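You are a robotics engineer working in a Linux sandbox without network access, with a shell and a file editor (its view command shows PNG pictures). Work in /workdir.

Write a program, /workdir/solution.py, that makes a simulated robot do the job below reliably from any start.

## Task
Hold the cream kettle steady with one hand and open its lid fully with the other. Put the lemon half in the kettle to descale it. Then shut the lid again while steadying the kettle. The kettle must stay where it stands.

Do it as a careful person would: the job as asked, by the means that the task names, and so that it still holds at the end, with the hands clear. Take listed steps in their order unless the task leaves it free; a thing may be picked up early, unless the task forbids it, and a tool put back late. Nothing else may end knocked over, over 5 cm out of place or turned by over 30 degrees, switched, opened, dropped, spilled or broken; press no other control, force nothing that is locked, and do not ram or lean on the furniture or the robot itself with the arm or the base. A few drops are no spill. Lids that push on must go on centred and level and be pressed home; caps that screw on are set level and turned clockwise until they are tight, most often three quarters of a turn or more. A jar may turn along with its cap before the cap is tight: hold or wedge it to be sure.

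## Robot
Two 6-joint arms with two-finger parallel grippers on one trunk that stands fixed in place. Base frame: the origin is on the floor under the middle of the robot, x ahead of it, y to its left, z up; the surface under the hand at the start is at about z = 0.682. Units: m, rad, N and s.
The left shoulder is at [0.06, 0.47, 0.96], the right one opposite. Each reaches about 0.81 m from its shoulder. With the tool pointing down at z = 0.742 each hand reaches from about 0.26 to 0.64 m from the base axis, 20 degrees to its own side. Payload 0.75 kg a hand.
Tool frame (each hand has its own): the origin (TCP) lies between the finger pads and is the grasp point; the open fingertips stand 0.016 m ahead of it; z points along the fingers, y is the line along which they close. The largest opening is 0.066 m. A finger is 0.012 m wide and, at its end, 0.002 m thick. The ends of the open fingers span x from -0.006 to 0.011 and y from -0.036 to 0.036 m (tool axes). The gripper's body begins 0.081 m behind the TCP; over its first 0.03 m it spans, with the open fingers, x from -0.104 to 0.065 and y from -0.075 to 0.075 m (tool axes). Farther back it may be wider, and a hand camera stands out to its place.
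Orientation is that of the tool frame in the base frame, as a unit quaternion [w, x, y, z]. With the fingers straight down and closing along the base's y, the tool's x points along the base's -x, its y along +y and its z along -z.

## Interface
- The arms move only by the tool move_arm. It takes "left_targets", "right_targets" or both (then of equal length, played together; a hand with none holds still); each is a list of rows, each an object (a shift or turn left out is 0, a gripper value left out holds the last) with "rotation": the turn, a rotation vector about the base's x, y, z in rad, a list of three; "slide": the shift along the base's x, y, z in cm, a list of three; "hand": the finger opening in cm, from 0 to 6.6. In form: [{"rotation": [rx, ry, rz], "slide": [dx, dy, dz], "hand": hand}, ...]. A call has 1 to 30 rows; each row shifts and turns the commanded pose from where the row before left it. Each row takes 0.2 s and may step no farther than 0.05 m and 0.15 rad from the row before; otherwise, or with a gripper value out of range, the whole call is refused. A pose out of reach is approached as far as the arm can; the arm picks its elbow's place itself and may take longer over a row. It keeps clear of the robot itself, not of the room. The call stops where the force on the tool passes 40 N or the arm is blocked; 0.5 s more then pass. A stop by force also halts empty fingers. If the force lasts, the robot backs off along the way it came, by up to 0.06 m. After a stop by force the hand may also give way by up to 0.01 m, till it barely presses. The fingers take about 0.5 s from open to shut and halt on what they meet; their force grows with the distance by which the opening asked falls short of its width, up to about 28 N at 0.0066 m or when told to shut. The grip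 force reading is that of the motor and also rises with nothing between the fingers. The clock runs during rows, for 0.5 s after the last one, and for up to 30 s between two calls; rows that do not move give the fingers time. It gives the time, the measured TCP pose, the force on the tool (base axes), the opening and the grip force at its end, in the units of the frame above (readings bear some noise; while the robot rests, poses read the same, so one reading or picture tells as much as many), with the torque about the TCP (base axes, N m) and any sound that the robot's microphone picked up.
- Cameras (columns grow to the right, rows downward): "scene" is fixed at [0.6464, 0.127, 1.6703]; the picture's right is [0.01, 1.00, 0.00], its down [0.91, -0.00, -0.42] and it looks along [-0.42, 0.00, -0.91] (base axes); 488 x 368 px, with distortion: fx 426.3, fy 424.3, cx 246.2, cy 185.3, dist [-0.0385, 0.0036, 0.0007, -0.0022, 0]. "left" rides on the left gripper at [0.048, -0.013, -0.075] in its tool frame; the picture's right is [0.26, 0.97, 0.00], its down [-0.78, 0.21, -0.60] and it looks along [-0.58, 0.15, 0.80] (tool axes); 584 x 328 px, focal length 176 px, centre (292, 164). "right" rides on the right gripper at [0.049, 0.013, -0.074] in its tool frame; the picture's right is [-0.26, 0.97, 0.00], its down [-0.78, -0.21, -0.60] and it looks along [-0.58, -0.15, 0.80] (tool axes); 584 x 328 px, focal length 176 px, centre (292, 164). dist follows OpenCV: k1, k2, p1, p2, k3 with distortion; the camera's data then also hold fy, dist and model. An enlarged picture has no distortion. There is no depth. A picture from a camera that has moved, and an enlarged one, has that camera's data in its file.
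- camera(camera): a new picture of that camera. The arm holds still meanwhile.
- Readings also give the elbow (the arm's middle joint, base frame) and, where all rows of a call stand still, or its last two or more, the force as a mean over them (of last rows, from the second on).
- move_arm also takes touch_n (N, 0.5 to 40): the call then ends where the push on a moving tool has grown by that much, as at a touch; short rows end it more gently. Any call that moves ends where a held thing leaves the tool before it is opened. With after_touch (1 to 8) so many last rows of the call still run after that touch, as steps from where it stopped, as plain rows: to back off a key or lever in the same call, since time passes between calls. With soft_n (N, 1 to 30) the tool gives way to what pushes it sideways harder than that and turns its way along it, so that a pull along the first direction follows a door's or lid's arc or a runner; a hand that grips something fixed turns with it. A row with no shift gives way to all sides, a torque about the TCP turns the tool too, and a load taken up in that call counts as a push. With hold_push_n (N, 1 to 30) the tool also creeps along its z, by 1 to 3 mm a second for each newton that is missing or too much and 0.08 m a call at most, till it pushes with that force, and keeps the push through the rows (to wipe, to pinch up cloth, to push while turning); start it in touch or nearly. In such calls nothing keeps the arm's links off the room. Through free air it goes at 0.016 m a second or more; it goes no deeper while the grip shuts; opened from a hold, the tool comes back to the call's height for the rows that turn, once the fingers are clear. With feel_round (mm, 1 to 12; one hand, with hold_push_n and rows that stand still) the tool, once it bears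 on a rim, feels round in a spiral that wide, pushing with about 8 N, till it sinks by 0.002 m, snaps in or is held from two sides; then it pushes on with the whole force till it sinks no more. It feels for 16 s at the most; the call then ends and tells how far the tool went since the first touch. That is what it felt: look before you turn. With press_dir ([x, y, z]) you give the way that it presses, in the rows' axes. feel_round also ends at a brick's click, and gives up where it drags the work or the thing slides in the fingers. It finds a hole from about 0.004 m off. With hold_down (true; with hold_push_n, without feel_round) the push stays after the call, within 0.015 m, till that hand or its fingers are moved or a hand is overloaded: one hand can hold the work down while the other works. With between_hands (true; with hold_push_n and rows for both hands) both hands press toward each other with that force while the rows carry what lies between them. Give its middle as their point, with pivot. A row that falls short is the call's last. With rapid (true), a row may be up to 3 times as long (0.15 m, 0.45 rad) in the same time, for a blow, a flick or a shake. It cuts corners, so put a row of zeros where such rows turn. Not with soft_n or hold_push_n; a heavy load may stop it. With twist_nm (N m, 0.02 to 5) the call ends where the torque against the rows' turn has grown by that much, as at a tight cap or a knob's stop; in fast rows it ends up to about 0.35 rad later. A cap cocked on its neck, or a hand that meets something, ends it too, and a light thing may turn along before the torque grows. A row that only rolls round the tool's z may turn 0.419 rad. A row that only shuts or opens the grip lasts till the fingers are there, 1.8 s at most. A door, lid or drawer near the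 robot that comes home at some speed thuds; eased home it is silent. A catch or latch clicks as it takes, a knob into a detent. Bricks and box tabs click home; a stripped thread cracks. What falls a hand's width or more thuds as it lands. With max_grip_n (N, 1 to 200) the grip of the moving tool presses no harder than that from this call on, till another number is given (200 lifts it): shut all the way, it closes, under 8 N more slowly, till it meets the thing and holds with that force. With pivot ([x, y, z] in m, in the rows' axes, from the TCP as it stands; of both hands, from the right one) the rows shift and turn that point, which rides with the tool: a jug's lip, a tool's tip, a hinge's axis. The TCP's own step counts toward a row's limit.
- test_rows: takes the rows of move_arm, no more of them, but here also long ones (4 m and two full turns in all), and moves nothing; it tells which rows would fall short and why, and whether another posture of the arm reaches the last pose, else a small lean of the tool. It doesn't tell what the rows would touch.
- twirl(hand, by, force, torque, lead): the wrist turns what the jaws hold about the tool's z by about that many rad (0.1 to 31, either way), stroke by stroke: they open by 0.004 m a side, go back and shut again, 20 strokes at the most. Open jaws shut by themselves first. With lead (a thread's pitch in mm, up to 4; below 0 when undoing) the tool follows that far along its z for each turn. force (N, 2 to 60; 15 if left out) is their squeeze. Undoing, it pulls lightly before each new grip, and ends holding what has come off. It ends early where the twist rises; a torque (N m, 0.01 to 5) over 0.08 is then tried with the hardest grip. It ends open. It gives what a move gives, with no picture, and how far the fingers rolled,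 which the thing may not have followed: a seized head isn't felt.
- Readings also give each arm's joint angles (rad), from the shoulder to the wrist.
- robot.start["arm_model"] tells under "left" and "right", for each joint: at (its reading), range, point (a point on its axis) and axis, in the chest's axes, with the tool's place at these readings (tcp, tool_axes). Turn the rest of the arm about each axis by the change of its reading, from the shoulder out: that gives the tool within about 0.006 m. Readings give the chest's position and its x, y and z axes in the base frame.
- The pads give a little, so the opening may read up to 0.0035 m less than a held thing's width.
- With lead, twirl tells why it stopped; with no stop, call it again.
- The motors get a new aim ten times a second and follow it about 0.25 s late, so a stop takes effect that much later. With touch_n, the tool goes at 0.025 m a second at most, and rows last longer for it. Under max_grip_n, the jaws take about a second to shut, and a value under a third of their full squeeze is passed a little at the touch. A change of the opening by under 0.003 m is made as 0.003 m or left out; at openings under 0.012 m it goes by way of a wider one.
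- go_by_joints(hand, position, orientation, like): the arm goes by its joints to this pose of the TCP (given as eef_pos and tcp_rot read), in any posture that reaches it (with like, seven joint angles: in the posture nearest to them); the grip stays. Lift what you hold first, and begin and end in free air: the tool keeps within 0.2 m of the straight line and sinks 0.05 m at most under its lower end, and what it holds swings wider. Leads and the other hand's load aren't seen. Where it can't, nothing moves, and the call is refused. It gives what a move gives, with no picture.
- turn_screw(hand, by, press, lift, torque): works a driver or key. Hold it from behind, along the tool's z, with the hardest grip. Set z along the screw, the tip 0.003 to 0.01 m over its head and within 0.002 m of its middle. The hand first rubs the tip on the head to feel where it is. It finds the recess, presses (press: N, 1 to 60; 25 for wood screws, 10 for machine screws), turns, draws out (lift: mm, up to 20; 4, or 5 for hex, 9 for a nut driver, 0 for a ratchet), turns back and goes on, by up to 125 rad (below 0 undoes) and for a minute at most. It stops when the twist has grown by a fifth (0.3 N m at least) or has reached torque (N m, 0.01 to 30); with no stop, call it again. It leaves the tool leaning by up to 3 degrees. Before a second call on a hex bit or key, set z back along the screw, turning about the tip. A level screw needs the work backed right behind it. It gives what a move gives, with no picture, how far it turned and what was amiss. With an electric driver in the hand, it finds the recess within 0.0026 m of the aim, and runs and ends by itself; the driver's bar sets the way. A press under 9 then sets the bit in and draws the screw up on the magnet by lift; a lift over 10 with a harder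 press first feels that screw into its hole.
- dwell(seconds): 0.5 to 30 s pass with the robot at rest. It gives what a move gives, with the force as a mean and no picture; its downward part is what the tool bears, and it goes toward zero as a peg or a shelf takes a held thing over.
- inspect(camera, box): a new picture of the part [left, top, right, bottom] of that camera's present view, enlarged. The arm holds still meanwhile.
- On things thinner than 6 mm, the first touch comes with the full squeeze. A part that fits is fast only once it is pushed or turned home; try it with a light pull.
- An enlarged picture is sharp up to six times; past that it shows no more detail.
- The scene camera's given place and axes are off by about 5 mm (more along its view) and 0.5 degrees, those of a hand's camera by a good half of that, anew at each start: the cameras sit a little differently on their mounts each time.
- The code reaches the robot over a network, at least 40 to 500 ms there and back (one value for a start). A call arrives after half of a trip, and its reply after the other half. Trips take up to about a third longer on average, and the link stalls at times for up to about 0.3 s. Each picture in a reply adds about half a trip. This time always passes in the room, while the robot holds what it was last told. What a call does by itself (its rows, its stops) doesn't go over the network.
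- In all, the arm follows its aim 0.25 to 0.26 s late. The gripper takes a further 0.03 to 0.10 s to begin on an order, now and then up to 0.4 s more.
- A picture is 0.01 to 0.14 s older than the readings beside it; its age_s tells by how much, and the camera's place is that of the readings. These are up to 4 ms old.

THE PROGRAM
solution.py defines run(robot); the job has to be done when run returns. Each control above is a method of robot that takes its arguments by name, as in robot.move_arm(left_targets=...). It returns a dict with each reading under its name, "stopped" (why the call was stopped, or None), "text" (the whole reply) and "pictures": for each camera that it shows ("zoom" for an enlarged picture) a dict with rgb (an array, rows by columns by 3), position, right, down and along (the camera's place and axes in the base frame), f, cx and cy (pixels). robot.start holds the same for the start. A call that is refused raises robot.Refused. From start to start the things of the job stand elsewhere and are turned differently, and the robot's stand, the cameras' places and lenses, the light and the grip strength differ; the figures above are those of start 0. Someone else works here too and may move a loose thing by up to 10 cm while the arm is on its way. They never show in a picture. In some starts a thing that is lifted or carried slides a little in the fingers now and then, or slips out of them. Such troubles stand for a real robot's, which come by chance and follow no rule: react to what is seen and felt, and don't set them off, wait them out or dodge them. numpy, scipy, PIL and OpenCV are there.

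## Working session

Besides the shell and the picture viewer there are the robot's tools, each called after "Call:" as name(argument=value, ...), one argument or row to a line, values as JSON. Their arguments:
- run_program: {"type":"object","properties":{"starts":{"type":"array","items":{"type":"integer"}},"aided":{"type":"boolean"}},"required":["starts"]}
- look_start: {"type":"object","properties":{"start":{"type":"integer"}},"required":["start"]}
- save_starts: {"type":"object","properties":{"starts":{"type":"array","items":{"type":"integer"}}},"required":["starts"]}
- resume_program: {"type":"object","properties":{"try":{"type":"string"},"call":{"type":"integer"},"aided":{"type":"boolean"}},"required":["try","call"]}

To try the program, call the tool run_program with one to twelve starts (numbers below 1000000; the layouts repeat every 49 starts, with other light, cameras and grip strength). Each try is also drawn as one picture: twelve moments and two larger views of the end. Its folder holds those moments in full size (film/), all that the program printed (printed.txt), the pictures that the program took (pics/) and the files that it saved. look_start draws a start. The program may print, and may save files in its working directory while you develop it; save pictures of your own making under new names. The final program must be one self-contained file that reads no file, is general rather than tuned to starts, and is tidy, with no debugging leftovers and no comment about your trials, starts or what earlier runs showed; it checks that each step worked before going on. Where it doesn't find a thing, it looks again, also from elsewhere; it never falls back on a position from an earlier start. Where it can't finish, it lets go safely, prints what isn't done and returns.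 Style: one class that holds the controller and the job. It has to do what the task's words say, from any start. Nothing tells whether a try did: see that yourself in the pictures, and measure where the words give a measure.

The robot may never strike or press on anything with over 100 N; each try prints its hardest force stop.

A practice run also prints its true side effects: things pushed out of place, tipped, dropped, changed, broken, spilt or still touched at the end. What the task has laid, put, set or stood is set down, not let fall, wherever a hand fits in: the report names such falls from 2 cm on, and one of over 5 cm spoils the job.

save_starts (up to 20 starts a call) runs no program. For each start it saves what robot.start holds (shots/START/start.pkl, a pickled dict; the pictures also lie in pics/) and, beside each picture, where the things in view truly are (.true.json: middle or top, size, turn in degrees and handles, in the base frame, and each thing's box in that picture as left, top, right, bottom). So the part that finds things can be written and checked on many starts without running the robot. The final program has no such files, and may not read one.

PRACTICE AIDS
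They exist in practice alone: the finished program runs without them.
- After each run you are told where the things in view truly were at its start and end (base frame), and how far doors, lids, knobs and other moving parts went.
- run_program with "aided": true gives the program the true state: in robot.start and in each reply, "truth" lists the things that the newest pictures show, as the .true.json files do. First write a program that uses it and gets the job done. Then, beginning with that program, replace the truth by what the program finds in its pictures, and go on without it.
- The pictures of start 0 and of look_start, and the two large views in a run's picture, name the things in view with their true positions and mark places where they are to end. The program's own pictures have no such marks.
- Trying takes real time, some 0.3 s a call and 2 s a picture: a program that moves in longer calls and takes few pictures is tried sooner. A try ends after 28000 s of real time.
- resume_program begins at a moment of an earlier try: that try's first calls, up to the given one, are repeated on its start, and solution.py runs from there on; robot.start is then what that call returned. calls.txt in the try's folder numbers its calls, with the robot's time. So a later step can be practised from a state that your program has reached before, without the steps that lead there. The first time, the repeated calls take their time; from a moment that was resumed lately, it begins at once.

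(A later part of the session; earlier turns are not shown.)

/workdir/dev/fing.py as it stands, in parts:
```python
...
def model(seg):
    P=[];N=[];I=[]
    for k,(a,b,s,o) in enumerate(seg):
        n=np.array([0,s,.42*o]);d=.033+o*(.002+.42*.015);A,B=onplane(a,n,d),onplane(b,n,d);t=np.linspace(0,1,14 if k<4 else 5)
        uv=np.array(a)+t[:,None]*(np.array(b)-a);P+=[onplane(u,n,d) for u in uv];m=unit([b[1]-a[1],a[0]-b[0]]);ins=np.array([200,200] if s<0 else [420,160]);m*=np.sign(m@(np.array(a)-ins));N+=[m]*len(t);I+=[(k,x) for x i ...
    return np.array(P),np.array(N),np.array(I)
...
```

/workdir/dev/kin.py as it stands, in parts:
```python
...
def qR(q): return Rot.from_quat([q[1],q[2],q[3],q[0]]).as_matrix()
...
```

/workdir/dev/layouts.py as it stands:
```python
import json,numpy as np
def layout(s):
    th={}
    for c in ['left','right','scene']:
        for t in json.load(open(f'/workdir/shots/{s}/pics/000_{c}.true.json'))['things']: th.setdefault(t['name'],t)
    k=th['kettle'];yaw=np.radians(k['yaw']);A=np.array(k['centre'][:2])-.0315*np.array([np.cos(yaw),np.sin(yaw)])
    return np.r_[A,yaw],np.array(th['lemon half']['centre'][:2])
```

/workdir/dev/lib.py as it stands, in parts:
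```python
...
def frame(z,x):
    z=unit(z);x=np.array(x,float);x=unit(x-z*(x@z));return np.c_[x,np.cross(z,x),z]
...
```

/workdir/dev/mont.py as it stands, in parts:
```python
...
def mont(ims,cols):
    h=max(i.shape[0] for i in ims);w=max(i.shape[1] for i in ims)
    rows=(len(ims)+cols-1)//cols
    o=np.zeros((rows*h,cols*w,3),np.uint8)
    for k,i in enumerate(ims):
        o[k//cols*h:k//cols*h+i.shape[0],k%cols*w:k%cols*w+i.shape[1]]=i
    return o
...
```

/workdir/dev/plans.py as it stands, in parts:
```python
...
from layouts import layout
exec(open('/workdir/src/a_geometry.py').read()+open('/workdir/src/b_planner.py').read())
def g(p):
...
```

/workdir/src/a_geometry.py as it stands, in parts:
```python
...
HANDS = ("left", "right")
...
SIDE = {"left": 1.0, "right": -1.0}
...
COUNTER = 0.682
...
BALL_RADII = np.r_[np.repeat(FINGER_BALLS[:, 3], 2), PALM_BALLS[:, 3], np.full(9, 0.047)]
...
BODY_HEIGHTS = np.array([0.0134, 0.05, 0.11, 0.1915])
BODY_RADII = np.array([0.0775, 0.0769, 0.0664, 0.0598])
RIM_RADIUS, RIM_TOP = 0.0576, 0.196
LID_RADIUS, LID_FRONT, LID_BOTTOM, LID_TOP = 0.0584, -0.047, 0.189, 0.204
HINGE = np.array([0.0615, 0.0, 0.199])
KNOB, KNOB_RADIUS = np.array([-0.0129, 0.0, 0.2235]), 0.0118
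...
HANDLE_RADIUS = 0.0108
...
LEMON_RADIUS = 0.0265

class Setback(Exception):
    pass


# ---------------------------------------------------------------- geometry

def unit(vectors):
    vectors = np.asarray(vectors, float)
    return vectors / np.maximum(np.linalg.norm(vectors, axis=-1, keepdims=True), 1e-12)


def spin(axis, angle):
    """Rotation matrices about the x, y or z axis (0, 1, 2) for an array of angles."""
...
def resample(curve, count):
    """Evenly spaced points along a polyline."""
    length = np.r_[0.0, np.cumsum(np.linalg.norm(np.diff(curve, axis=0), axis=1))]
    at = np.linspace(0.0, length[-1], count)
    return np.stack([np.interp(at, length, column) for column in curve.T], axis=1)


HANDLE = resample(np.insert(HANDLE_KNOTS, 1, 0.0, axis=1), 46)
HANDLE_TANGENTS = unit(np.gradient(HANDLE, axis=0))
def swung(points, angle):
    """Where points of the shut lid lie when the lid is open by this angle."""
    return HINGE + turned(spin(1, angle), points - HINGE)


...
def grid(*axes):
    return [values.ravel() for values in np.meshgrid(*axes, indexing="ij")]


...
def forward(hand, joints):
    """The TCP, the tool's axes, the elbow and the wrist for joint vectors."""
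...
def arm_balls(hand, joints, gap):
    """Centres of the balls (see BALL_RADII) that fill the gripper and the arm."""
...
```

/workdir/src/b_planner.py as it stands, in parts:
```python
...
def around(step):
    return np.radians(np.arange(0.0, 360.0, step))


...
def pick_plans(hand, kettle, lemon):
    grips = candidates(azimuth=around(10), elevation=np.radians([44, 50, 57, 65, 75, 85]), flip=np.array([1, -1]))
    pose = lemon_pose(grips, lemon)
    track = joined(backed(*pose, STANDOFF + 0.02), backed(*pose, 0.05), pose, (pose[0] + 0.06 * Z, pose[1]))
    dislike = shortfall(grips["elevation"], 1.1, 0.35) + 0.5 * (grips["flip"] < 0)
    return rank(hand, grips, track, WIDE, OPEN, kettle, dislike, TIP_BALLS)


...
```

```bash
cd /workdir; cat dev/mont.py; ls runs; python - <<'E'
import sys,pickle,json,numpy as np,cv2
sys.path.insert(0,'dev')
from kin import *
from mont import mont
M=[];S=set()
for s in range(49):
    st=pickle.load(open(f'shots/{s}/start.pkl','rb'))
    p=st['pictures']['right'];R=qR(st['right_tcp_rot']);M.append(np.r_[R.T@(np.array(p['position'])-st['right_eef_pos']),R.T@p['along'],p['f'],p['cx'],st['pictures']['scene']['position'],st['pictures']['scene']['f']])
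    for t in json.load(open(f'shots/{s}/pics/000_scene.true.json'))['things']:
        if t['name'] in('kettle','lemon half'): S.add((t['name'],tuple(t['size']),tuple(t['foot_top_z'])))
np.set_printoptions(precision=4,suppress=True,linewidth=200)
print(np.mean(M,0),np.std(M,0),S,st.keys(),p.keys(),st['pictures']['scene'].keys(),sep='\n')
ims=[cv2.imread(f'runs/013_start30/pics/{n}.png') for n in('007_left','021_right','047_right','073_right','074_left')]
import glob
ims.append(cv2.imread(sorted(glob.glob('runs/013_start30/pics/*_right.png'))[-1]))
cv2.imwrite('dev/m1.png',mont(ims,2))
E
```

```text
import sys,cv2,numpy as np
def mont(ims,cols):
    h=max(i.shape[0] for i in ims);w=max(i.shape[1] for i in ims)
    rows=(len(ims)+cols-1)//cols
    o=np.zeros((rows*h,cols*w,3),np.uint8)
    for k,i in enumerate(ims):
        o[k//cols*h:k//cols*h+i.shape[0],k%cols*w:k%cols*w+i.shape[1]]=i
    return o
if __name__=='__main__':
    out=sys.argv[1];cols=int(sys.argv[2])
    ims=[]
    for f in sys.argv[3:]:
        i=cv2.imread(f);cv2.putText(i,f[-32:],(3,12),0,0.45,(0,255,255),1);ims.append(i)
    cv2.imwrite(out,mont(ims,cols))
004_start0
005_start36
006_start11
006_start24
006_start29
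007_start29
008_start18
009_start24
009_start26
010_start30
011_start30
012_start29
012_start30
013_start30
014_start30
015_start30
016_start30
[  0.0483   0.0129  -0.075   -0.5769  -0.1532   0.8024 175.9    292.       0.5097   0.031    1.7136 451.0735]
[ 0.0002  0.0002  0.0002  0.001   0.0011  0.0007  0.      0.      0.1519  0.1388  0.0559 28.7793]
{('kettle', (0.219, 0.156, 0.196), (0.682, 0.878)), ('lemon half', (0.053, 0.053, 0.026), (0.682, 0.708))}
dict_keys(['stopped', 'text', 'time', 'left_eef_pos', 'left_tcp_rot', 'left_ft_force', 'left_wrist_torque', 'left_finger_gap', 'left_grasp_force', 'left_joint angles', 'left_elbow', 'right_eef_pos', 'right_tcp_rot', 'right_ft_force', 'right_wrist_torque', 'right_finger_gap', 'right_grasp_force', 'right_joint angles', 'right_elbow', 'chest position', 'chest axes', 'pictures', 'arm_model'])
dict_keys(['position', 'right', 'down', 'along', 'f', 'cx', 'cy', 'age_s', 'rgb'])
dict_keys(['position', 'right', 'down', 'along', 'f', 'cx', 'cy', 'fy', 'dist', 'model', 'age_s', 'rgb'])
```

View /workdir/dev/m1.png

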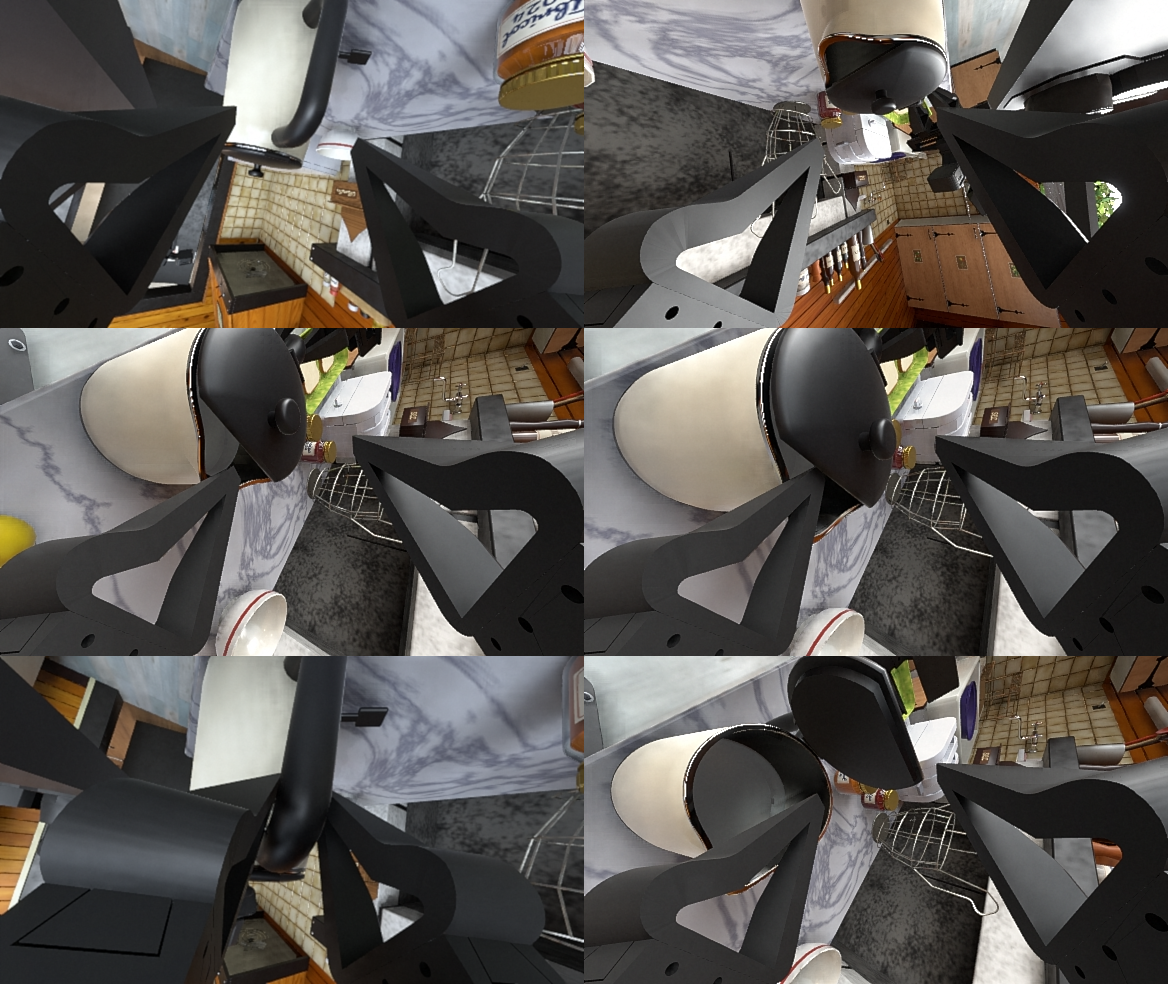

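```bash
cd /workdir; python - <<'E'
import re
s=open('src/a_geometry.py').read()
s=s.replace('''

class Setback(Exception):
    pass

''','\n')
open('src/a_geometry.py','w').write(s)
E
cat > src/c_vision.py <<'E'
# ---------------------------------------------------------------- outlines

# The estimated state: the things' places, the joints' reading errors and the cameras' mounts.
KETTLE, LID, LEMON = slice(0, 3), 3, slice(4, 6)
SLACK = {"left": slice(6, 12), "right": slice(12, 18)}
MOUNT = {"left": slice(18, 24), "right": slice(24, 30), "scene": slice(30, 36)}
SLACK_SPREAD = np.radians([1.0, 1.0, 1.0, 3.0, 3.0, 3.0])
STATE_SPREAD = np.r_[np.full(6, 1e-4), SLACK_SPREAD, SLACK_SPREAD,
                     np.tile(np.repeat([0.0025, 0.004], 3), 2), np.repeat([0.006, 0.008], 3)]

# Kinds of edge, by how much it counts that the outside is brighter, darker or less yellow.
DARK, CREAM, BRIGHT, EITHER, YELLOW = np.array(
    [[1.0, 0.3, 0.0], [0.7, 1.0, 1.0], [0.0, 1.0, 0.0], [1.0, 1.0, 0.0], [0.0, 0.0, 0.5]])
ON_KETTLE, ON_LID, ON_LEMON, ON_TOOL = range(4)

# The edges of the right hand's fingers as its camera sees them, y counted from the pad.
FINGER_EDGES = np.array([[[0.0179, -0.02, -0.028], [0.0094, -0.003, 0.0125]],
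                         [[-0.001, 0.0, 0.0109], [-0.0112, 0.0, -0.0389]],
                         [[0.0094, 0.003, 0.0125], [0.0179, 0.02, -0.028]],
                         [[-0.0063, 0.0, -0.0443], [-0.0018, 0.0, 0.0021]]])


def rings(radii, heights, count=48):
    angles = np.linspace(0.0, 2 * np.pi, count, endpoint=False)
    return np.vstack([np.c_[radius * np.cos(angles), radius * np.sin(angles), np.full(count, height)]
                      for radius, height in zip(radii, heights)])


QUARTER = np.linspace(0.0, np.pi / 2, 7)
BODY_CLOUD = rings(BODY_RADII, BODY_HEIGHTS)
RIM_CLOUD = rings([RIM_RADIUS] * 2, [BODY_HEIGHTS[-1], RIM_TOP])
LID_CLOUD = np.maximum(rings(LID_RADIUS * np.array([1.0, 1.0, 0.94, 0.75, 0.4]),
                             [0.197, 0.199, 0.201, 0.2026, 0.2038]), [LID_FRONT, -1.0, 0.0])
PLUG_CLOUD = np.maximum(rings([0.053], [LID_BOTTOM]), [LID_FRONT + 0.004, -1.0, 0.0])
KNOB_CLOUD = KNOB + rings(KNOB_RADIUS - 0.004 * (1 - np.sin(2 * QUARTER)), 0.004 * np.cos(2 * QUARTER), 24)
LEMON_CLOUD = rings(LEMON_RADIUS * np.cos(QUARTER), 0.026 * np.sin(QUARTER), 32)
SPOUT_ANGLES = np.linspace(-0.9, 0.9, 25)
SPOUT_RADII = RIM_RADIUS + 0.0209 * np.exp(-np.abs(SPOUT_ANGLES / 0.3027) ** 1.9)
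SPOUT_EDGE = np.c_[-SPOUT_RADII * np.cos(SPOUT_ANGLES), SPOUT_RADII * np.sin(SPOUT_ANGLES), np.full(25, 0.1945)]


def edge(points, tangents, kind, carrier, keep=slice(None)):
    """Outline samples as rows of point, tangent (clockwise in the picture), kind and carrier."""
    return np.c_[points, unit(tangents), np.tile(np.r_[kind, carrier], (len(points), 1))][keep]


def silhouette(cloud, eye, spacing):
    """Points and tangents along the outline of a convex cloud as seen from the eye."""
    along = unit(cloud.mean(0) - eye)
    right = unit(np.cross(along, [0.6, 0.48, 0.64]))
    rays = cloud - eye
    flat = np.c_[rays @ right, rays @ np.cross(along, right)] / np.maximum(rays @ along, 1e-3)[:, None]
    corners = cv2.convexHull(1000 * flat.astype(np.float32), returnPoints=False)[:, 0]
    loop = cloud[np.r_[corners, corners[0]]]
    points = resample(loop, int(np.linalg.norm(np.diff(loop, axis=0), axis=1).sum() / spacing) + 2)[:-1]
    return points, np.roll(points, -1, 0) - np.roll(points, 1, 0)


def behind_kettle(points, eye, lid):
    """Which of these points, in kettle axes, the body or the lid hides from the eye."""
    steps = np.r_[np.arange(0.002, 0.03, 0.004), np.arange(0.03, 0.26, 0.008)]
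    steps = np.minimum(steps, np.linalg.norm(eye - points, axis=1)[:, None])
    probes = points[:, None] + unit(eye - points)[:, None] * steps[..., None]
    height, shut = probes[..., 2], swung(probes, -lid)
    wall = np.interp(height, BODY_HEIGHTS, BODY_RADII) - 0.0025
    in_body = (np.hypot(probes[..., 0], probes[..., 1]) < wall) & (height < RIM_TOP - 0.002)
    in_lid = ((np.hypot(shut[..., 0], shut[..., 1]) < LID_RADIUS - 0.002) & (shut[..., 0] > LID_FRONT + 0.002)
              & (shut[..., 2] > 0.194) & (shut[..., 2] < 0.203))
    return (in_body | in_lid).any(1)


def in_kettle_axes(state, points):
    return (points - [state[0], state[1], COUNTER]) @ spin(2, state[2])


def kettle_outline(state, view):
    eye, lid = in_kettle_axes(state, eye_of(state, view)), state[LID]
    body, tangents = silhouette(BODY_CLOUD, eye, 0.006)
    foot = body[:, 2] < BODY_HEIGHTS[0] + 0.001
    parts = [edge(body, tangents, BRIGHT, ON_KETTLE, foot),
             edge(body, tangents, CREAM, ON_KETTLE, ~foot & (body[:, 2] < 0.175))]
    rim, tangents = silhouette(RIM_CLOUD, eye, 0.005)
    shown = (rim[:, 0] > -0.025) & ((rim[:, 2] < BODY_HEIGHTS[-1] + 0.001) | (lid > 0.3))
    parts += [edge(rim, tangents, EITHER, ON_KETTLE, shown),
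              edge(SPOUT_EDGE, np.gradient(SPOUT_EDGE, axis=0), EITHER, ON_KETTLE)]
    for sense in (1, -1):
        outward = unit(np.cross(sense * HANDLE_TANGENTS, HANDLE - eye))
        parts.append(edge(HANDLE + HANDLE_RADIUS * outward, sense * HANDLE_TANGENTS, DARK, ON_KETTLE))
    cloud = np.vstack([LID_CLOUD, PLUG_CLOUD]) if lid > 0.3 else LID_CLOUD
    brim, tangents = silhouette(cloud, swung(eye, -lid), 0.005)
    parts += [edge(brim, tangents, DARK, ON_LID, (brim[:, 0] > LID_FRONT + 0.002) | (lid > 0.3)),
              edge(*silhouette(KNOB_CLOUD, swung(eye, -lid), 0.003), EITHER, ON_LID)]
    outline = np.vstack(parts)
    points = np.where(outline[:, 9:] == ON_LID, swung(outline[:, :3], lid), outline[:, :3])
    return outline[~behind_kettle(points, eye, lid)]


def lemon_outline(state, view):
    eye, place = eye_of(state, view), np.r_[state[LEMON], COUNTER]
    points, tangents = silhouette(LEMON_CLOUD, eye - place, 0.003)
    hidden = behind_kettle(in_kettle_axes(state, points + place), in_kettle_axes(state, eye), state[LID])
    return edge(points, tangents, YELLOW, ON_LEMON, ~hidden)


def finger_outline(state, view):
    mirror = -SIDE[view.camera]
    ends = (FINGER_EDGES + np.array([-1, -1, 1, 1])[:, None, None] * view.gap / 2 * Y) * [1.0, mirror, 1.0]
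    return np.vstack([edge(np.linspace(start, end, 14), np.tile(mirror * (end - start), (14, 1)), DARK, ON_TOOL)
                      for start, end in ends])


# ---------------------------------------------------------------- pictures

def camera_error(state, view):
    """The turn and shift that take the camera from where it is reported to where it is."""
    mount, given = state[MOUNT[view.camera]], np.asarray(view.picture["position"])
    turn = Rotation.from_rotvec(mount[3:]).as_matrix()
    if view.camera == "scene":
        return turn, given + mount[:3] - turn @ given
    (read_at, true_at), (read, true) = forward(
        view.camera, np.array([view.joints, view.joints + state[SLACK[view.camera]]]))[:2]
    turn = true @ turn @ read.T
    return turn, true_at + true @ (read.T @ (given - read_at) + mount[:3]) - turn @ given


def eye_of(state, view):
    turn, shift = camera_error(state, view)
    return turn @ view.picture["position"] + shift


def placed(state, view, points, carriers):
    """Outline points in the base frame."""
    if carriers[0] == ON_TOOL:
        position, turn = forward(view.camera, view.joints + state[SLACK[view.camera]])[:2]
        return points @ turn.T + position
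    if carriers[0] == ON_LEMON:
        return points + np.r_[state[LEMON], COUNTER]
    points = np.where(carriers[:, None] == ON_LID, swung(points, state[LID]), points)
    return points @ spin(2, state[2]).T + [state[0], state[1], COUNTER]


def camera_axes(picture):
    return np.array([picture["right"], picture["down"], picture["along"]], float)


def pixels(state, view, points):
    """Where points of the base frame appear in the picture."""
    picture = view.picture
    turn, shift = camera_error(state, view)
    local = ((points - shift) @ turn - picture["position"]) @ camera_axes(picture).T
    x, y = np.moveaxis(local[..., :2] / np.maximum(local[..., 2:], 1e-4), -1, 0)
    k1, k2, p1, p2, k3 = picture.get("dist", np.zeros(5))
    square = np.minimum(x * x + y * y, 1.0)
    gain = 1 + square * (k1 + square * (k2 + square * k3))
    x, y = x * gain + 2 * p1 * x * y + p2 * (square + 2 * x * x), y * gain + 2 * p2 * x * y + p1 * (square + 2 * y * y)
    return np.stack([picture["cx"] + picture["f"] * x, picture["cy"] + picture.get("fy", picture["f"]) * y], -1)


def sample(image, spots):
    spots = (np.clip(spots, -10.0, 1e4) - 0.5).astype(np.float32)
    return cv2.remap(image, spots[..., 0], spots[..., 1], cv2.INTER_LINEAR, borderValue=0)


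def channels(view, blur):
    """Brightness and yellowness on a logarithmic scale."""
    logs = np.log(cv2.GaussianBlur(view.picture["rgb"].astype(np.float32), (0, 0), blur) + 12)
    return np.dstack([logs.mean(2), 1.5 * (logs[..., :2].mean(2) - logs[..., 2])])


def gradients(view, blur):
    image = channels(view, blur) * np.float32(np.sqrt(blur) / 8)
    return np.dstack([cv2.Sobel(image, cv2.CV_32F, 1, 0), cv2.Sobel(image, cv2.CV_32F, 0, 1)])


def edge_strength(slopes, spots, normals, kinds):
    """How much the picture looks like the expected edge; one row of spots for each normal."""
    slope = sample(slopes, spots)
    right, down = normals[:, None, :1], normals[:, None, 1:]
    outward = slope[..., :2] * right + slope[..., 2:] * down
    oblique = 1.5 * np.abs(slope[..., :2] * down - slope[..., 2:] * right)
    brighter, darker, paler = kinds.T[..., None]
    light = np.maximum(brighter * outward[..., 0], -darker * outward[..., 0]) - oblique[..., 0]
    return np.maximum(light, 0.0) + paler * np.maximum(-outward[..., 1] - oblique[..., 1], 0.0)


def certainty(strength):
    return (strength / (strength + 0.03)) ** 2


def visible_outline(state, view, model):
    """The samples of a model's outline that the picture shows, their pixels and their normals."""
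    outline = model(state, view)
    if len(outline) == 0:
        return outline, np.zeros((0, 2)), np.zeros((0, 2))
    points = placed(state, view, outline[:, :3], outline[:, 9])
    spots = pixels(state, view, points)
    ahead = pixels(state, view, placed(state, view, outline[:, :3] + 1e-4 * outline[:, 3:6], outline[:, 9]))
    shown = ((spots > 4) & (spots < np.array(view.picture["rgb"].shape[1::-1]) - 4)).all(1)
    if model is not finger_outline:
        eye = eye_of(state, view)
        centres, radii = view.obstacles(state)
        rays, reach = unit(points - eye), np.linalg.norm(points - eye, axis=1)
        along = np.clip(rays @ (centres - eye).T, 0.0, reach[:, None])
        missed = np.linalg.norm(eye + along[..., None] * rays[:, None] - centres, axis=2)
        shown &= (missed > radii + 0.003).all(1)
    return outline[shown], spots[shown], unit(ahead - spots)[shown, ::-1] * [1.0, -1.0]


def pixel_slopes(state, view, outline, directions):
    """How the outline's pixels move along each of these directions of the state."""
    def spots(moved):
        return pixels(moved, view, placed(moved, view, outline[:, :3], outline[:, 9]))
    here = spots(state)
    return np.stack([spots(state + 1e-3 * direction) - here for direction in directions.T], -1) / 1e-3


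def nearest_edges(slopes, spots, normals, kinds, spread):
    """For each sample, the offset along its normal to the likeliest edge, and that edge's weight."""
    offsets = np.arange(-np.ceil(2.5 * spread) - 1, np.ceil(2.5 * spread) + 1.1, 0.5)
    strength = edge_strength(slopes, spots[:, None] + normals[:, None] * offsets[:, None], normals, kinds)
    before, here, after = strength[:, :-2], strength[:, 1:-1], strength[:, 2:]
    weights = certainty(here) * ((here >= before) & (here > after)) * np.exp(-0.5 * (offsets[1:-1] / spread) ** 2)
    between = 0.25 * (before - after) / np.minimum(before - 2 * here + after, -1e-9)
    best = np.arange(len(spots)), weights.argmax(1)
    return (offsets[1:-1] + np.clip(between, -0.3, 0.3))[best], weights[best]


def refine(mean, root, view, model, slopes, step, spreads):
    """Pull the outline onto the picture's edges; the state is mean + root @ step."""
    for index, spread in enumerate(spreads):
        state = mean + root @ step
        outline, spots, normals = visible_outline(state, view, model)
        if len(outline) < 16:
            return SimpleNamespace(score=0.0, merit=0.0)
        moves = pixel_slopes(state, view, outline, root)
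        design, first = (moves * normals[..., None]).sum(1), step
        for _ in range(3):
            offsets, weights = nearest_edges(slopes, spots + moves @ (step - first), normals, outline[:, 6:9], spread)
            trust = weights * min(1.0, 40 / (weights.sum() + 1e-9)) / (spreads[-1] * spread)
            information = design.T @ (design * trust[:, None]) + np.eye(len(step))
            step = step + np.linalg.solve(information, design.T @ (trust * offsets) - step)
    return SimpleNamespace(mean=mean + root @ step, cov=root @ np.linalg.solve(information, root.T),
                           score=weights.mean(), count=len(weights), surprise=step @ step,
                           merit=weights.mean() * np.exp(-0.004 * step @ step))


def fit(mean, cov, view, model):
    """The state that best lays a model's outline on the picture, with its covariance and a score."""
    outline, spots, normals = visible_outline(mean, view, model)
    if len(outline) < 16:
        return SimpleNamespace(score=0.0, merit=0.0)
    root = np.linalg.cholesky(cov)
    moves = pixel_slopes(mean, view, outline, root)
    sizes, modes = np.linalg.svd((moves * normals[..., None]).sum(1), full_matrices=False)[1:]
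    blur = np.clip(sizes[0] / np.sqrt(len(outline)) / 4, 1.0, 4.0)
    guesses = np.random.default_rng(0).normal(size=(4000, 6)) * 1.3
    guesses = (guesses * (sizes[:6] > blur * np.sqrt(len(outline)) / 2)) @ modes[:6]
    shifted = spots[:, None] + np.swapaxes(moves @ guesses.T, 1, 2)
    merits = certainty(edge_strength(gradients(view, blur), shifted, normals, outline[:, 6:9])).mean(0)
    merits *= np.exp(-0.01 * (guesses ** 2).sum(1))
    slopes, fits = gradients(view, 1.0), []
    while len(fits) < 4 and merits.max() > 0:
        best = merits.argmax()
        fits.append(refine(mean, root, view, model, slopes, guesses[best], (2 * blur, 1 + blur, 1.6, 1.2)))
        merits[np.abs(shifted - shifted[:, best, None]).mean((0, 2)) < 2 * blur] = 0.0
    return max(fits, key=lambda found: found.merit, default=SimpleNamespace(score=0.0, merit=0.0))


def loosened(mean, cov, part, value, spread):
    """The belief with one part of the state replaced by a rough guess."""
    mean, cov = mean.copy(), cov.copy()
    mean[part] = value
    indices = np.atleast_1d(np.arange(len(mean))[part])
    cov[indices], cov[:, indices] = 0.0, 0.0
    cov[indices, indices] = np.square(spread)
    return mean, cov


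def peaks(values, places, count, apart):
    """The places of the highest values, each at least this far from those before it."""
    values, found = values.copy(), []
    while len(found) < count and values.max() > 0:
        found.append(places[values.argmax()])
        values[np.linalg.norm(places - found[-1], axis=1) < apart] = 0.0
    return found


COUNTER_GRID = np.stack(grid(np.arange(0.2, 0.72, 0.005), np.arange(-0.45, 0.45, 0.005)), 1)


def ring_spots(mean, view, radius, height):
    """The pixels of a level circle round each place of the counter's grid, one row for each angle."""
    ring = rings([radius], [COUNTER + height], 20)
    return pixels(mean, view, ring[:, None] + np.pad(COUNTER_GRID, ((0, 0), (0, 1))))


def search_kettle(mean, cov, view):
    """Find the kettle anywhere on the counter: first a dark disc at its height, then the yaw."""
    light = channels(view, 1.5)[..., 0]
    inside, outside = (ring_spots(mean, view, radius, HINGE[2]) for radius in (0.047, 0.068))
    contrast = np.clip(sample(light, outside) - sample(light, inside), -0.3, 0.6).mean(0)
    contrast *= (sample(light, inside) > 0).mean(0) > 0.7
    slopes, guesses = gradients(view, 2.0), []
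    nudges = np.stack(grid([-3.0, 0.0, 3.0], [-3.0, 0.0, 3.0]), 1)
    for place in peaks(contrast, COUNTER_GRID, 6, 0.03):
        for yaw in around(10):
            guess = np.r_[place, yaw, mean[3:]]
            outline, spots, normals = visible_outline(guess, view, kettle_outline)
            if len(outline) > 60:
                strength = edge_strength(slopes, spots[:, None] + nudges, normals, outline[:, 6:9])
                guesses.append((certainty(strength).mean(0).max(), *guess[KETTLE]))
    guesses = np.array(guesses).reshape(-1, 4)
    fits = [fit(*loosened(mean, cov, KETTLE, guess, [0.008, 0.008, 0.15]), view, kettle_outline)
            for guess in (peaks(guesses[:, 0], guesses[:, 1:], 4, 0.3) if len(guesses) else [])]
    return max(fits, key=lambda found: found.merit, default=SimpleNamespace(score=0.0))


def search_lemon(mean, cov, view):
    """Find the lemon anywhere on the counter as a yellow dome of its size."""
    yellow = channels(view, 1.0)[..., 1]
    inside, outside = (sample(yellow, ring_spots(mean, view, radius, 0.008)) for radius in (0.015, 0.036))
    contrast = np.percentile(inside, 30, axis=0) - np.maximum(np.percentile(outside, 70, axis=0), 0.0)
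    fits = [fit(*loosened(mean, cov, LEMON, place, 0.006), view, lemon_outline)
            for place in peaks(np.where(contrast > 0.8, contrast, 0.0), COUNTER_GRID, 1, 0.04)]
    return max(fits, key=lambda found: found.merit, default=SimpleNamespace(score=0.0))


E
cat > dev/off.py <<'E'
import sys,pickle,json,time;sys.path.insert(0,'/workdir/dev')
from layouts import layout
from mont import mont
exec(''.join(open(f'/workdir/src/{n}.py').read() for n in('a_geometry','b_planner','c_vision')))
np.set_printoptions(precision=3,suppress=True,linewidth=200)
def jn(st,h):
    q=np.delete(np.array(st[h+'_joint angles']),2);q[[0,3,5]]*=-SIDE[h];return q
def mkview(cam,pic,st):
    J={h:jn(st,h) for h in HANDS};G={h:st[h+'_finger_gap'] for h in HANDS}
    def obstacles(state):
        b=[arm_balls(h,J[h]+state[SLACK[h]],G[h])[:18 if h==cam else None] for h in HANDS]
        return np.vstack(b),np.concatenate([BALL_RADII[:len(x)] for x in b])
    return SimpleNamespace(camera=cam,picture=pic,joints=J.get(cam),gap=G.get(cam),obstacles=obstacles)
def draw(state,view,models,txt='',scale=1):
    im=(255*(view.picture['rgb'][:,:,::-1]/255.)**.7).astype(np.uint8).copy()
    if scale!=1: im=cv2.resize(im,None,fx=scale,fy=scale,interpolation=cv2.INTER_CUBIC)
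    for m in models:
        o,sp,n=visible_outline(state,view,m)
        for u,k in zip(sp*scale,n):
            cv2.circle(im,(int(u[0]*16-8),int(u[1]*16-8)),12,(0,0,255),-1,shift=4)
    cv2.putText(im,txt,(3,im.shape[0]-6),0,.45,(0,255,255));return im
def fresh(): return np.zeros(36),np.diag(STATE_SPREAD**2)
E
cat > dev/t_scene.py <<'E'
from off import *
for s in (range(49) if len(sys.argv)<2 else map(int,sys.argv[1:])):
    st=pickle.load(open(f'/workdir/shots/{s}/start.pkl','rb'));k,l=layout(s);m,c=fresh();o=f'{s}:'
    t=time.time();v=mkview('scene',st['pictures']['scene'],st);f=search_kettle(m,c,v)
    if f.score: e=f.mean[:3]-k;o+=' K %.2f n%d %.0f %.0f %.0f'%(f.score,f.count,e[0]*1e3,e[1]*1e3,np.degrees((e[2]+np.pi)%(2*np.pi)-np.pi));m,c=f.mean,f.cov
    f=search_lemon(m,c,v)
    if f.score: e=f.mean[LEMON]-l;o+=' L %.2f %.0f %.0f'%(f.score,e[0]*1e3,e[1]*1e3)
    for h in HANDS:
        f=fit(m,c,mkview(h,st['pictures'][h],st),finger_outline);o+=' F %.2f'%f.score
    print(o,end=' | ' if s%2==0 else '\n',flush=True)
print(time.time()-t)
E
cd dev; python t_scene.py
```

```text
0: K 0.49 n298 -2 -4 0 L 0.52 -2 0 F 0.49 F 0.71 | 1: K 0.52 n318 -4 -3 -1 L 0.45 -5 -0 F 0.50 F 0.64
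2: K 0.56 n320 -15 0 -1 L 0.54 -16 1 F 0.67 F 0.68 | 3: K 0.54 n317 -8 -1 1 L 0.48 -11 -0 F 0.58 F 0.76
4: K 0.53 n320 -4 -1 -1 L 0.56 -9 -3 F 0.51 F 0.60 | 5: K 0.48 n316 1 -1 1 L 0.57 -0 0 F 0.68 F 0.62
6: K 0.54 n314 4 8 -1 L 0.50 1 13 F 0.53 F 0.71 | 7: K 0.53 n319 14 -4 -1 L 0.74 16 -0 F 0.62 F 0.64
8: K 0.56 n289 2 -9 1 L 0.70 -0 -7 F 0.64 F 0.58 | 9: K 0.56 n293 -11 3 -0 L 0.50 -11 3 F 0.63 F 0.66
10: K 0.55 n266 -8 1 -0 L 0.53 -8 2 F 0.62 F 0.65 | 11: K 0.56 n316 -4 -5 0 L 0.54 -5 -4 F 0.59 F 0.68
12: K 0.50 n316 -11 5 0 L 0.54 -12 9 F 0.71 F 0.65 | 13: K 0.49 n322 1 3 1 L 0.49 3 3 F 0.50 F 0.60
14: K 0.51 n326 0 1 0 L 0.55 -3 1 F 0.63 F 0.56 | 15: K 0.49 n314 -1 4 -0 L 0.58 -0 10 F 0.63 F 0.64
16: K 0.59 n287 -2 8 0 L 0.51 -6 8 F 0.61 F 0.70 | 17: K 0.44 n328 -6 -9 0 L 0.53 -10 -8 F 0.67 F 0.72
18: K 0.48 n302 -5 -12 -0 L 0.55 -7 -11 F 0.56 F 0.71 | 19: K 0.51 n319 -4 5 -1 L 0.56 -6 7 F 0.52 F 0.65
20: K 0.54 n317 -9 3 1 L 0.54 -8 9 F 0.58 F 0.61 | 21: K 0.50 n304 3 -10 -1 L 0.58 1 -9 F 0.60 F 0.66
22: K 0.55 n288 5 6 -1 L 0.47 6 8 F 0.57 F 0.60 | 23: K 0.56 n267 4 9 -1 L 0.54 3 14 F 0.65 F 0.61
24: K 0.61 n329 4 -5 -0 L 0.49 7 -5 F 0.63 F 0.69 | 25: K 0.50 n320 4 -4 1 L 0.61 0 -4 F 0.56 F 0.60
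26: K 0.59 n287 -1 9 1 L 0.52 -4 11 F 0.68 F 0.65 | 27: K 0.51 n327 -0 14 -1 L 0.53 -3 16 F 0.69 F 0.66
28: K 0.57 n312 -4 2 1 L 0.53 -1 7 F 0.55 F 0.53 | 29: K 0.55 n318 1 16 1 L 0.48 4 18 F 0.60 F 0.62
30: K 0.48 n224 4 -2 0 L 0.51 -1 -4 F 0.67 F 0.69 | 31: K 0.49 n323 -3 -2 -0 L 0.53 -5 0 F 0.69 F 0.71
32: K 0.45 n322 -4 10 -0 L 0.53 -8 15 F 0.52 F 0.64 | 33: K 0.51 n277 -0 4 0 L 0.56 -1 4 F 0.60 F 0.64
34: K 0.52 n328 -6 13 -0 L 0.55 -9 17 F 0.58 F 0.67 | 35: K 0.58 n319 -11 7 -1 L 0.59 -13 9 F 0.63 F 0.67
36: K 0.52 n300 -12 1 0 L 0.50 -15 4 F 0.61 F 0.74 | 37: K 0.51 n313 2 8 -1 L 0.50 -4 10 F 0.58 F 0.64
38: K 0.53 n318 -3 -1 0 L 0.51 -5 2 F 0.59 F 0.71 | 39: K 0.60 n279 -7 7 -1 L 0.57 -9 12 F 0.57 F 0.61
40: K 0.50 n144 3 -2 -152 L 0.53 0 -1 F 0.57 F 0.62 | 41: K 0.53 n305 -2 -6 1 L 0.53 -6 -3 F 0.67 F 0.61
42: K 0.59 n277 3 6 -1 L 0.44 2 10 F 0.59 F 0.67 | 43: K 0.48 n280 5 -11 0 L 0.50 4 -9 F 0.64 F 0.70
44: K 0.49 n321 -4 -3 0 L 0.53 -8 -5 F 0.62 F 0.67 | 45: K 0.50 n319 -2 -2 0 L 0.54 -5 -0 F 0.66 F 0.68
46: K 0.44 n326 9 -9 2 L 0.56 5 -8 F 0.62 F 0.64 | 47: K 0.48 n326 -1 2 -0 L 0.53 -1 4 F 0.59 F 0.67
48: K 0.50 n286 1 0 -0 L 0.53 -0 3 F 0.61 F 0.71 | 2.547881841659546
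```

```bash
cd /workdir/dev; cat > t_hand.py <<'E'
from off import *
ims=[]
for run in sys.argv[1:]:
    s=int(run.split('start')[1]);st=pickle.load(open(f'/workdir/shots/{s}/start.pkl','rb'));k,l=layout(s);m,c=fresh()
    v=mkview('scene',st['pictures']['scene'],st);f=search_kettle(m,c,v);f=search_lemon(f.mean,f.cov,v);m,c=f.mean,f.cov
    for h in HANDS:
        f=fit(m,c,mkview(h,st['pictures'][h],st),finger_outline);m,c=f.mean,f.cov
    print(run,'K err',(m[:3]-k)*1e3)
    for e in pickle.load(open(f'/workdir/runs/{run}/log.pkl','rb')):
        h=e['cam']
        if h=='scene': continue
        v=mkview(h,e['pic'],e['state']);c=c.copy();i=np.arange(36)[SLACK[h]];c[i,i]+=np.array([2,3,3,5,5,5])**2*1e-6
        t=time.time();f=fit(m,c,v,kettle_outline);t=time.time()-t
        if not f.score: print(h,'none');continue
        print(h,int(e['pic']['f']),'%.2f n%d s%.1f'%(f.score,f.count,f.surprise),np.round((f.mean[:3]-k)*1e3),np.round(f.mean[SLACK[h]]*1e3),np.round(f.mean[MOUNT[h]]*1e3,1))
        ims.append(draw(f.mean,v,[kettle_outline],f'{f.score:.2f}'))
        if f.score>.3: m,c=f.mean,f.cov
print(t);cv2.imwrite('m1.png',mont([cv2.resize(i,(390,219)) for i in ims[:24]],4))
E
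python t_hand.py 006_start11 006_start29
```

```text
006_start11 K err [-3.932 -4.302  8.807]
right none
right none
right none
right 175 0.53 n44 s0.7 [-3. -5.  9.] [ 12.   2.   1. -16.  -4.  -5.] [-3.4  1.3 -0.6 -0.9  0.2 -0.7]
left 175 0.51 n193 s6.3 [ 1. -5.  6.] [-33.  -5.   3.  45. -43.  29.] [ 4.6 -0.7 -3.3  0.5  0.6 -1.3]
left 175 0.54 n107 s1.3 [ 1. -5.  5.] [-34.  -9.   7.  46. -47.  35.] [ 4.6 -0.7 -3.5  0.5  1.5 -1.2]
left 175 0.50 n183 s3.4 [ 1. -5.  2.] [-31. -13.  10.  43. -49.  27.] [ 4.6 -0.7 -3.7  0.6  2.8 -1.1]
left 175 0.47 n82 s4.2 [ 1. -5.  6.] [-37. -14.  11.  49. -51.  12.] [ 4.6 -0.7 -3.7  0.7  2.3 -1. ]
left 175 0.54 n222 s0.4 [ 1. -5.  7.] [-37. -13.  13.  50. -52.  14.] [ 4.6 -0.7 -3.6  0.2  2.3 -1.2]
left 175 0.55 n125 s1.2 [ 1. -5.  5.] [-37. -12.  14.  53. -49.  19.] [ 4.6 -0.7 -3.7  0.2  1.8 -1.1]
left 175 0.47 n209 s1.9 [ 1. -5.  6.] [-36. -12.  11.  52. -54.  26.] [ 4.6 -0.8 -3.6 -0.8  1.7 -1.3]
left 175 0.45 n129 s5.2 [ 0. -5.  9.] [-42. -13.  12.  55. -56.  12.] [ 4.6 -0.8 -3.6 -1.1  1.9 -1.4]
left 175 0.52 n110 s4.7 [ 2. -6.  7.] [-38.  -5.   7.  59. -51.  15.] [ 4.6 -0.7 -3.5  1.   1.1 -1. ]
left 175 0.45 n49 s3.1 [ 2. -6.  6.] [-35.  -2.   5.  60. -45.  13.] [ 4.6 -0.7 -3.4  0.9  0.8 -1.1]
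left 175 0.50 n173 s3.3 [ 2. -6.  5.] [-34.  -7.   3.  56. -48.  14.] [ 4.6 -0.7 -3.5  1.3  0.6 -1. ]
left 175 0.48 n75 s3.4 [ 2. -6.  6.] [-33. -10.   7.  52. -44.   9.] [ 4.6 -0.7 -3.5  0.8  1.3 -1.1]
right 175 0.46 n179 s3.4 [ 4. -4. 11.] [ -3.   4.  -3. -13.  -3.   5.] [-3.4  1.4 -0.5 -0.6 -0.6 -0.6]
right 175 0.42 n104 s1.8 [ 5. -4. 12.] [ -3.   7.   2.  -6. -10.   3.] [-3.4  1.3 -0.6 -0.8  0.4 -0.7]
right 175 0.39 n116 s9.2 [ 3. -4.  8.] [ -7.  -9.  19.   2. -23.   2.] [-3.5  1.4 -0.7 -0.8  1.7 -0.7]
right 175 0.50 n204 s1.9 [ 3. -4.  8.] [ -6.  -7.  20.   4. -19.  -5.] [-3.5  1.3 -0.6 -1.   1.1 -0.7]
right 175 0.49 n132 s0.4 [ 3. -4.  8.] [ -5.  -7.  19.   5. -22.  -4.] [-3.5  1.3 -0.6 -1.3  1.1 -0.7]
right 175 0.41 n145 s3.5 [ 4. -4.  9.] [ -1.  -3.  14.  -1. -22.  -3.] [-3.4  1.3 -0.5 -1.7  0.5 -0.8]
right 175 0.50 n149 s1.7 [ 4. -4.  9.] [ -2.  -5.  14.  -2. -19.   5.] [-3.4  1.2 -0.6 -2.2  0.8 -0.9]
right 175 0.55 n54 s0.9 [ 4. -4.  9.] [ -2.  -3.  14.  -1. -16.   6.] [-3.4  1.3 -0.6 -1.9  0.5 -0.9]
right 175 0.48 n95 s3.8 [ 4. -4.  9.] [ -5.  -3.   8.   6. -16.   9.] [-3.5  1.3 -0.6 -1.9  1.4 -0.9]
006_start29 K err [   1.082   15.342 6299.297]
right none
right none
right 175 0.32 n28 s1.8 [  -0.   15. 6301.] [-12.  13.   4.  13.  37.  -9.] [ 0.2 -2.7 -0.2  2.1  0.3 -0.4]
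right 175 0.20 n60 s9.5 [  -2.   12. 6301.] [-12.  36.   3.  32.   9. -23.] [ 0.2 -2.7 -0.1  2.4  0.2 -0.3]
left 175 0.57 n153 s6.6 [   3.   13. 6297.] [-15.   3.  11. 109.  -4. -10.] [-1.2  2.3 -4.3 -2.2 -0.6  1.2]
left 175 0.45 n131 s2.0 [   3.   13. 6298.] [-16.   2.   7. 115.  -2.  -5.] [-1.2  2.4 -4.1 -1.5 -1.6  1.3]
left 175 0.47 n119 s1.4 [   2.   14. 6299.] [-18.   3.   9. 115.  -2.  -9.] [-1.2  2.4 -3.9 -2.  -1.5  1.3]
left 175 0.50 n125 s3.8 [   2.   14. 6305.] [-23.  -1.  11. 124.  -4. -21.] [-1.2  2.4 -4.  -1.1 -1.4  1.5]
left 175 0.53 n220 s1.8 [   2.   13. 6304.] [-23.   2.   9. 122.   3. -22.] [-1.3  2.5 -4.  -0.6 -0.8  1.6]
left 175 0.51 n154 s1.5 [   2.   14. 6303.] [-22.   5.  10. 124.   2. -22.] [-1.2  2.5 -3.9 -0.1 -1.5  1.6]
left 175 0.55 n143 s2.0 [   2.   14. 6303.] [-21.   1.   9. 122.  -3. -19.] [-1.2  2.4 -3.8 -0.8 -1.6  1.4]
left 175 0.55 n159 s2.2 [   2.   14. 6303.] [-25.   1.   9. 127.  -5. -22.] [-1.2  2.5 -3.9 -0.4 -1.7  1.6]
left 175 0.50 n179 s6.0 [   2.   13. 6304.] [-24.   3.  10. 125.   7. -25.] [-1.2  2.5 -3.8 -0.7 -1.4  1.6]
left 175 0.51 n73 s3.8 [   2.   13. 6304.] [-21.   4.   5. 122.   2. -23.] [-1.2  2.5 -4.  -0.5 -1.2  1.9]
left 175 0.55 n110 s1.8 [   2.   14. 6304.] [-22.   0.   7. 125.   6. -21.] [-1.3  2.5 -4.  -0.6 -0.4  1.9]
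right 175 0.18 n104 s37.3 [   1.   12. 6301.] [-15. -21.  14.  54.   7. -43.] [ 0.4 -2.8 -0.4  0.3 -1.6 -1. ]
right 175 0.18 n122 s29.0 [  -3.    8. 6293.] [ -3.  33.   3. -47. -41.  -2.] [ 0.2 -2.8 -0.3 -0.1  0.4 -0.5]
right 175 0.15 n136 s3.3 [   2.   13. 6304.] [-18.  37.  10.  -8.  -1.  16.] [ 0.2 -2.6 -0.1  2.7 -0.2 -0.2]
right 175 0.18 n151 s8.6 [   0.   11. 6298.] [ -1.  44.   6.   7. -29. -48.] [ 0.2 -2.7 -0.1  1.9  0.  -0.5]
right 175 0.51 n171 s28.1 [   0.   11. 6300.] [  4.  14. -14.   3. -31. -49.] [ 0.3 -2.8 -0.4 -0.2  0.4 -0.7]
right 175 0.41 n144 s1.9 [   1.   11. 6301.] [  1.  15. -17.  12. -34. -51.] [ 0.3 -2.7 -0.3  1.2 -1.  -0.5]
right 175 0.40 n227 s4.4 [  -1.   10. 6298.] [  3.  11. -15.  25. -24. -61.] [ 0.4 -2.8 -0.1  0.3 -2.1 -0.6]
right 175 0.43 n246 s1.8 [  -0.   10. 6299.] [  5.   9. -14.  27. -19. -60.] [ 0.4 -2.7  0.1  0.9 -3.3 -0.4]
right 175 0.49 n192 s1.6 [  -0.   10. 6299.] [  4.  12. -18.  23. -17. -57.] [ 0.5 -2.7  0.2  0.9 -4.6 -0.3]
right 175 0.42 n167 s1.0 [  -0.   10. 6300.] [  4.  15. -19.  24. -15. -55.] [ 0.5 -2.7  0.2  1.3 -4.8 -0.2]
0.25163912773132324
```

```bash
cd /workdir
cd dev; cat > t_relay.py <<'E'
from off import *
for s in map(int,sys.argv[1:]):
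    k,l=layout(s);print(s,np.round(k,2),l)
    ys=np.arange(-.15,.36,.04)
    for x in np.arange(.3,.63,.04):
        o='%.2f '%x
        for y in ys:
            if np.hypot(x-k[0],y-k[1])<.12: o+='   K   ';continue
            for h in HANDS:
                a=pick_plans(h,k,(x,y));o+=('%2.0f '%min(a[0].cost,99) if a else ' - ')
            o+='|'
        print(o)
print(ys)
E
python t_relay.py 21 0 34 9 12
```

```text
21 [ 0.5   0.16 -2.84] [ 0.515 -0.043]
0.30  -  0 | 2  0 | 1  0 | 0  0 | 0  0 | 0  1 | 0  2 | 0  4 | -  - | -  - | -  - | -  - | -  - |
0.34  -  0 | 4  0 | 1  0 | 1  0 | 0  0 | 0  1 | 1  2 | 2  - | -  - | -  - | -  - | -  - | -  - |
0.38  -  0 | -  0 | 2  0 | 1  0 | 0  1 | 1  2 | 2  4 | -  - | -  - | -  - | -  - | -  - | -  - |
0.42  -  0 | -  0 | 4  0 | 2  1 | 1  1 | 3  3 |   K      K      K      K    -  - | -  - | -  - |
0.46  -  0 | -  0 | -  1 | 4  1 | 3  2 |   K      K      K      K      K      K    -  - | -  - |
0.50  -  0 | -  1 | -  1 | -  2 | -  5 |   K      K      K      K      K      K    -  - | -  - |
0.54  -  1 | -  1 | -  2 | -  5 | -  - |   K      K      K      K      K      K    -  - | -  - |
0.58  -  2 | -  3 | -  - | -  - | -  - | -  - |   K      K      K      K    -  - | -  - | -  - |
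0.62  -  5 | -  - | -  - | -  - | -  - | -  - | -  - |   K      K    -  - | -  - | -  - | -  - |
0 [ 0.45  0.15 -2.57] [ 0.467 -0.033]
0.30  -  0 | 2  0 | 1  0 | 0  0 | 0  0 | 1  1 | 5  6 | -  - | -  - | -  - | -  - | -  - | -  - |
0.34  -  0 | 4  0 | 1  0 | 1  0 | 1  0 | -  2 | -  - |   K      K    -  - | -  - | -  - | -  - |
0.38  -  0 | -  0 | 2  0 | 2  0 | 5  1 | -  2 |   K      K      K      K      K    -  - | -  - |
0.42  -  0 | -  0 | 5  0 | 4  1 | -  1 |   K      K      K      K      K      K    -  - | -  - |
0.46  -  0 | -  0 | -  1 | -  1 | -  2 |   K      K      K      K      K      K    -  - | -  - |
0.50  -  0 | -  1 | -  1 | -  2 | -  5 |   K      K      K      K      K      K    -  - | -  - |
0.54  -  1 | -  1 | -  2 | -  5 | -  - | -  - |   K      K      K      K    -  - | -  - | -  - |
0.58  -  2 | -  3 | -  - | -  - | -  - | -  - | -  - | -  - | -  - | -  - | -  - | -  - | -  - |
0.62  -  5 | -  - | -  - | -  - | -  - | -  - | -  - | -  - | -  - | -  - | -  - | -  - | -  - |
34 [ 0.49  0.22 -1.57] [ 0.329 -0.149]
0.30  -  0 | 2  0 | 1  0 | 0  0 | 0  0 | 0  1 | 0  2 | 0  4 | 6  - | -  - | -  - | -  - | -  - |
0.34  -  0 | 4  0 | 1  0 | 1  0 | 0  0 | 0  1 | 0  2 | 1  - | -  - | -  - | -  - | -  - | -  - |
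0.38  -  0 | -  0 | 2  0 | 1  0 | 0  1 | 0  2 | 0  4 | 1  - |   K      K      K    -  - | -  - |
0.42  -  0 | -  0 | 4  0 | 2  1 | 1  1 | 0  3 | 4  - |   K      K      K      K      K    -  - |
0.46  -  0 | -  0 | -  1 | 3  1 | 1  2 | 1  - | -  - |   K      K      K      K      K      K   
0.50  -  0 | -  1 | -  1 | -  2 | -  5 | -  - | -  - |   K      K      K      K      K      K   
0.54  -  1 | -  1 | -  2 | -  5 | -  - | -  - | -  - |   K      K      K      K      K    -  - |
0.58  -  2 | -  3 | -  - | -  - | -  - | -  - | -  - | -  - |   K      K      K      K    -  - |
0.62  -  5 | -  - | -  - | -  - | -  - | -  - | -  - | -  - | -  - | -  - | -  - | -  - | -  - |
9 [ 0.55  0.16 -1.34] [ 0.445 -0.123]
0.30  -  0 | 2  0 | 1  0 | 0  0 | 0  0 | 0  1 | 0  2 | 0  4 | 6  - | -  - | -  - | -  - | -  - |
0.34  -  0 | 4  0 | 1  0 | 1  0 | 0  0 | 0  1 | 0  2 | 0  - | 9  - | -  - | -  - | -  - | -  - |
0.38  -  0 | -  0 | 2  0 | 1  0 | 0  1 | 0  2 | 0  4 | 1  - | -  - | -  - | -  - | -  - | -  - |
0.42  -  0 | -  0 | 4  0 | 2  1 | 1  1 | 1  3 | 1  - | -  - | -  - | -  - | -  - | -  - | -  - |
0.46  -  0 | -  0 | -  1 | 4  1 | -  2 | -  - |   K      K      K      K    -  - | -  - | -  - |
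0.50  -  0 | -  1 | -  1 | -  2 | -  5 |   K      K      K      K      K      K    -  - | -  - |
0.54  -  1 | -  1 | -  2 | -  5 | -  - |   K      K      K      K      K      K    -  - | -  - |
0.58  -  2 | -  3 | -  - | -  - | -  - |   K      K      K      K      K      K    -  - | -  - |
0.62  -  5 | -  - | -  - | -  - | -  - | -  - |   K      K      K      K      K    -  - | -  - |
12 [0.54 0.02 3.11] [ 0.533 -0.156]
0.30  -  0 | 2  0 | 1  0 | 0  0 | 0  0 | 0  1 | 0  2 | 0  4 | 6  - | -  - | -  - | -  - | -  - |
0.34  -  0 | 4  0 | 1  0 | 1  0 | 0  0 | 0  1 | 0  2 | 0  - | -  - | -  - | -  - | -  - | -  - |
0.38  -  0 | -  0 | 2  0 | 1  0 | 2  2 | 1  2 | 0  6 | 1  - | -  - | -  - | -  - | -  - | -  - |
0.42  -  0 | -  0 | -  0 | -  1 |   K    4  - | -  - | -  - | -  - | -  - | -  - | -  - | -  - |
0.46  -  0 | -  0 |   K      K      K      K      K    -  - | -  - | -  - | -  - | -  - | -  - |
0.50  -  0 | -  1 |   K      K      K      K      K      K    -  - | -  - | -  - | -  - | -  - |
0.54  -  1 | -  1 |   K      K      K      K      K      K    -  - | -  - | -  - | -  - | -  - |
0.58  -  2 | -  3 |   K      K      K      K      K    -  - | -  - | -  - | -  - | -  - | -  - |
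0.62  -  5 | -  - |   K      K      K      K      K    -  - | -  - | -  - | -  - | -  - | -  - |
[-0.15 -0.11 -0.07 -0.03  0.01  0.05  0.09  0.13  0.17  0.21  0.25  0.29  0.33]
```

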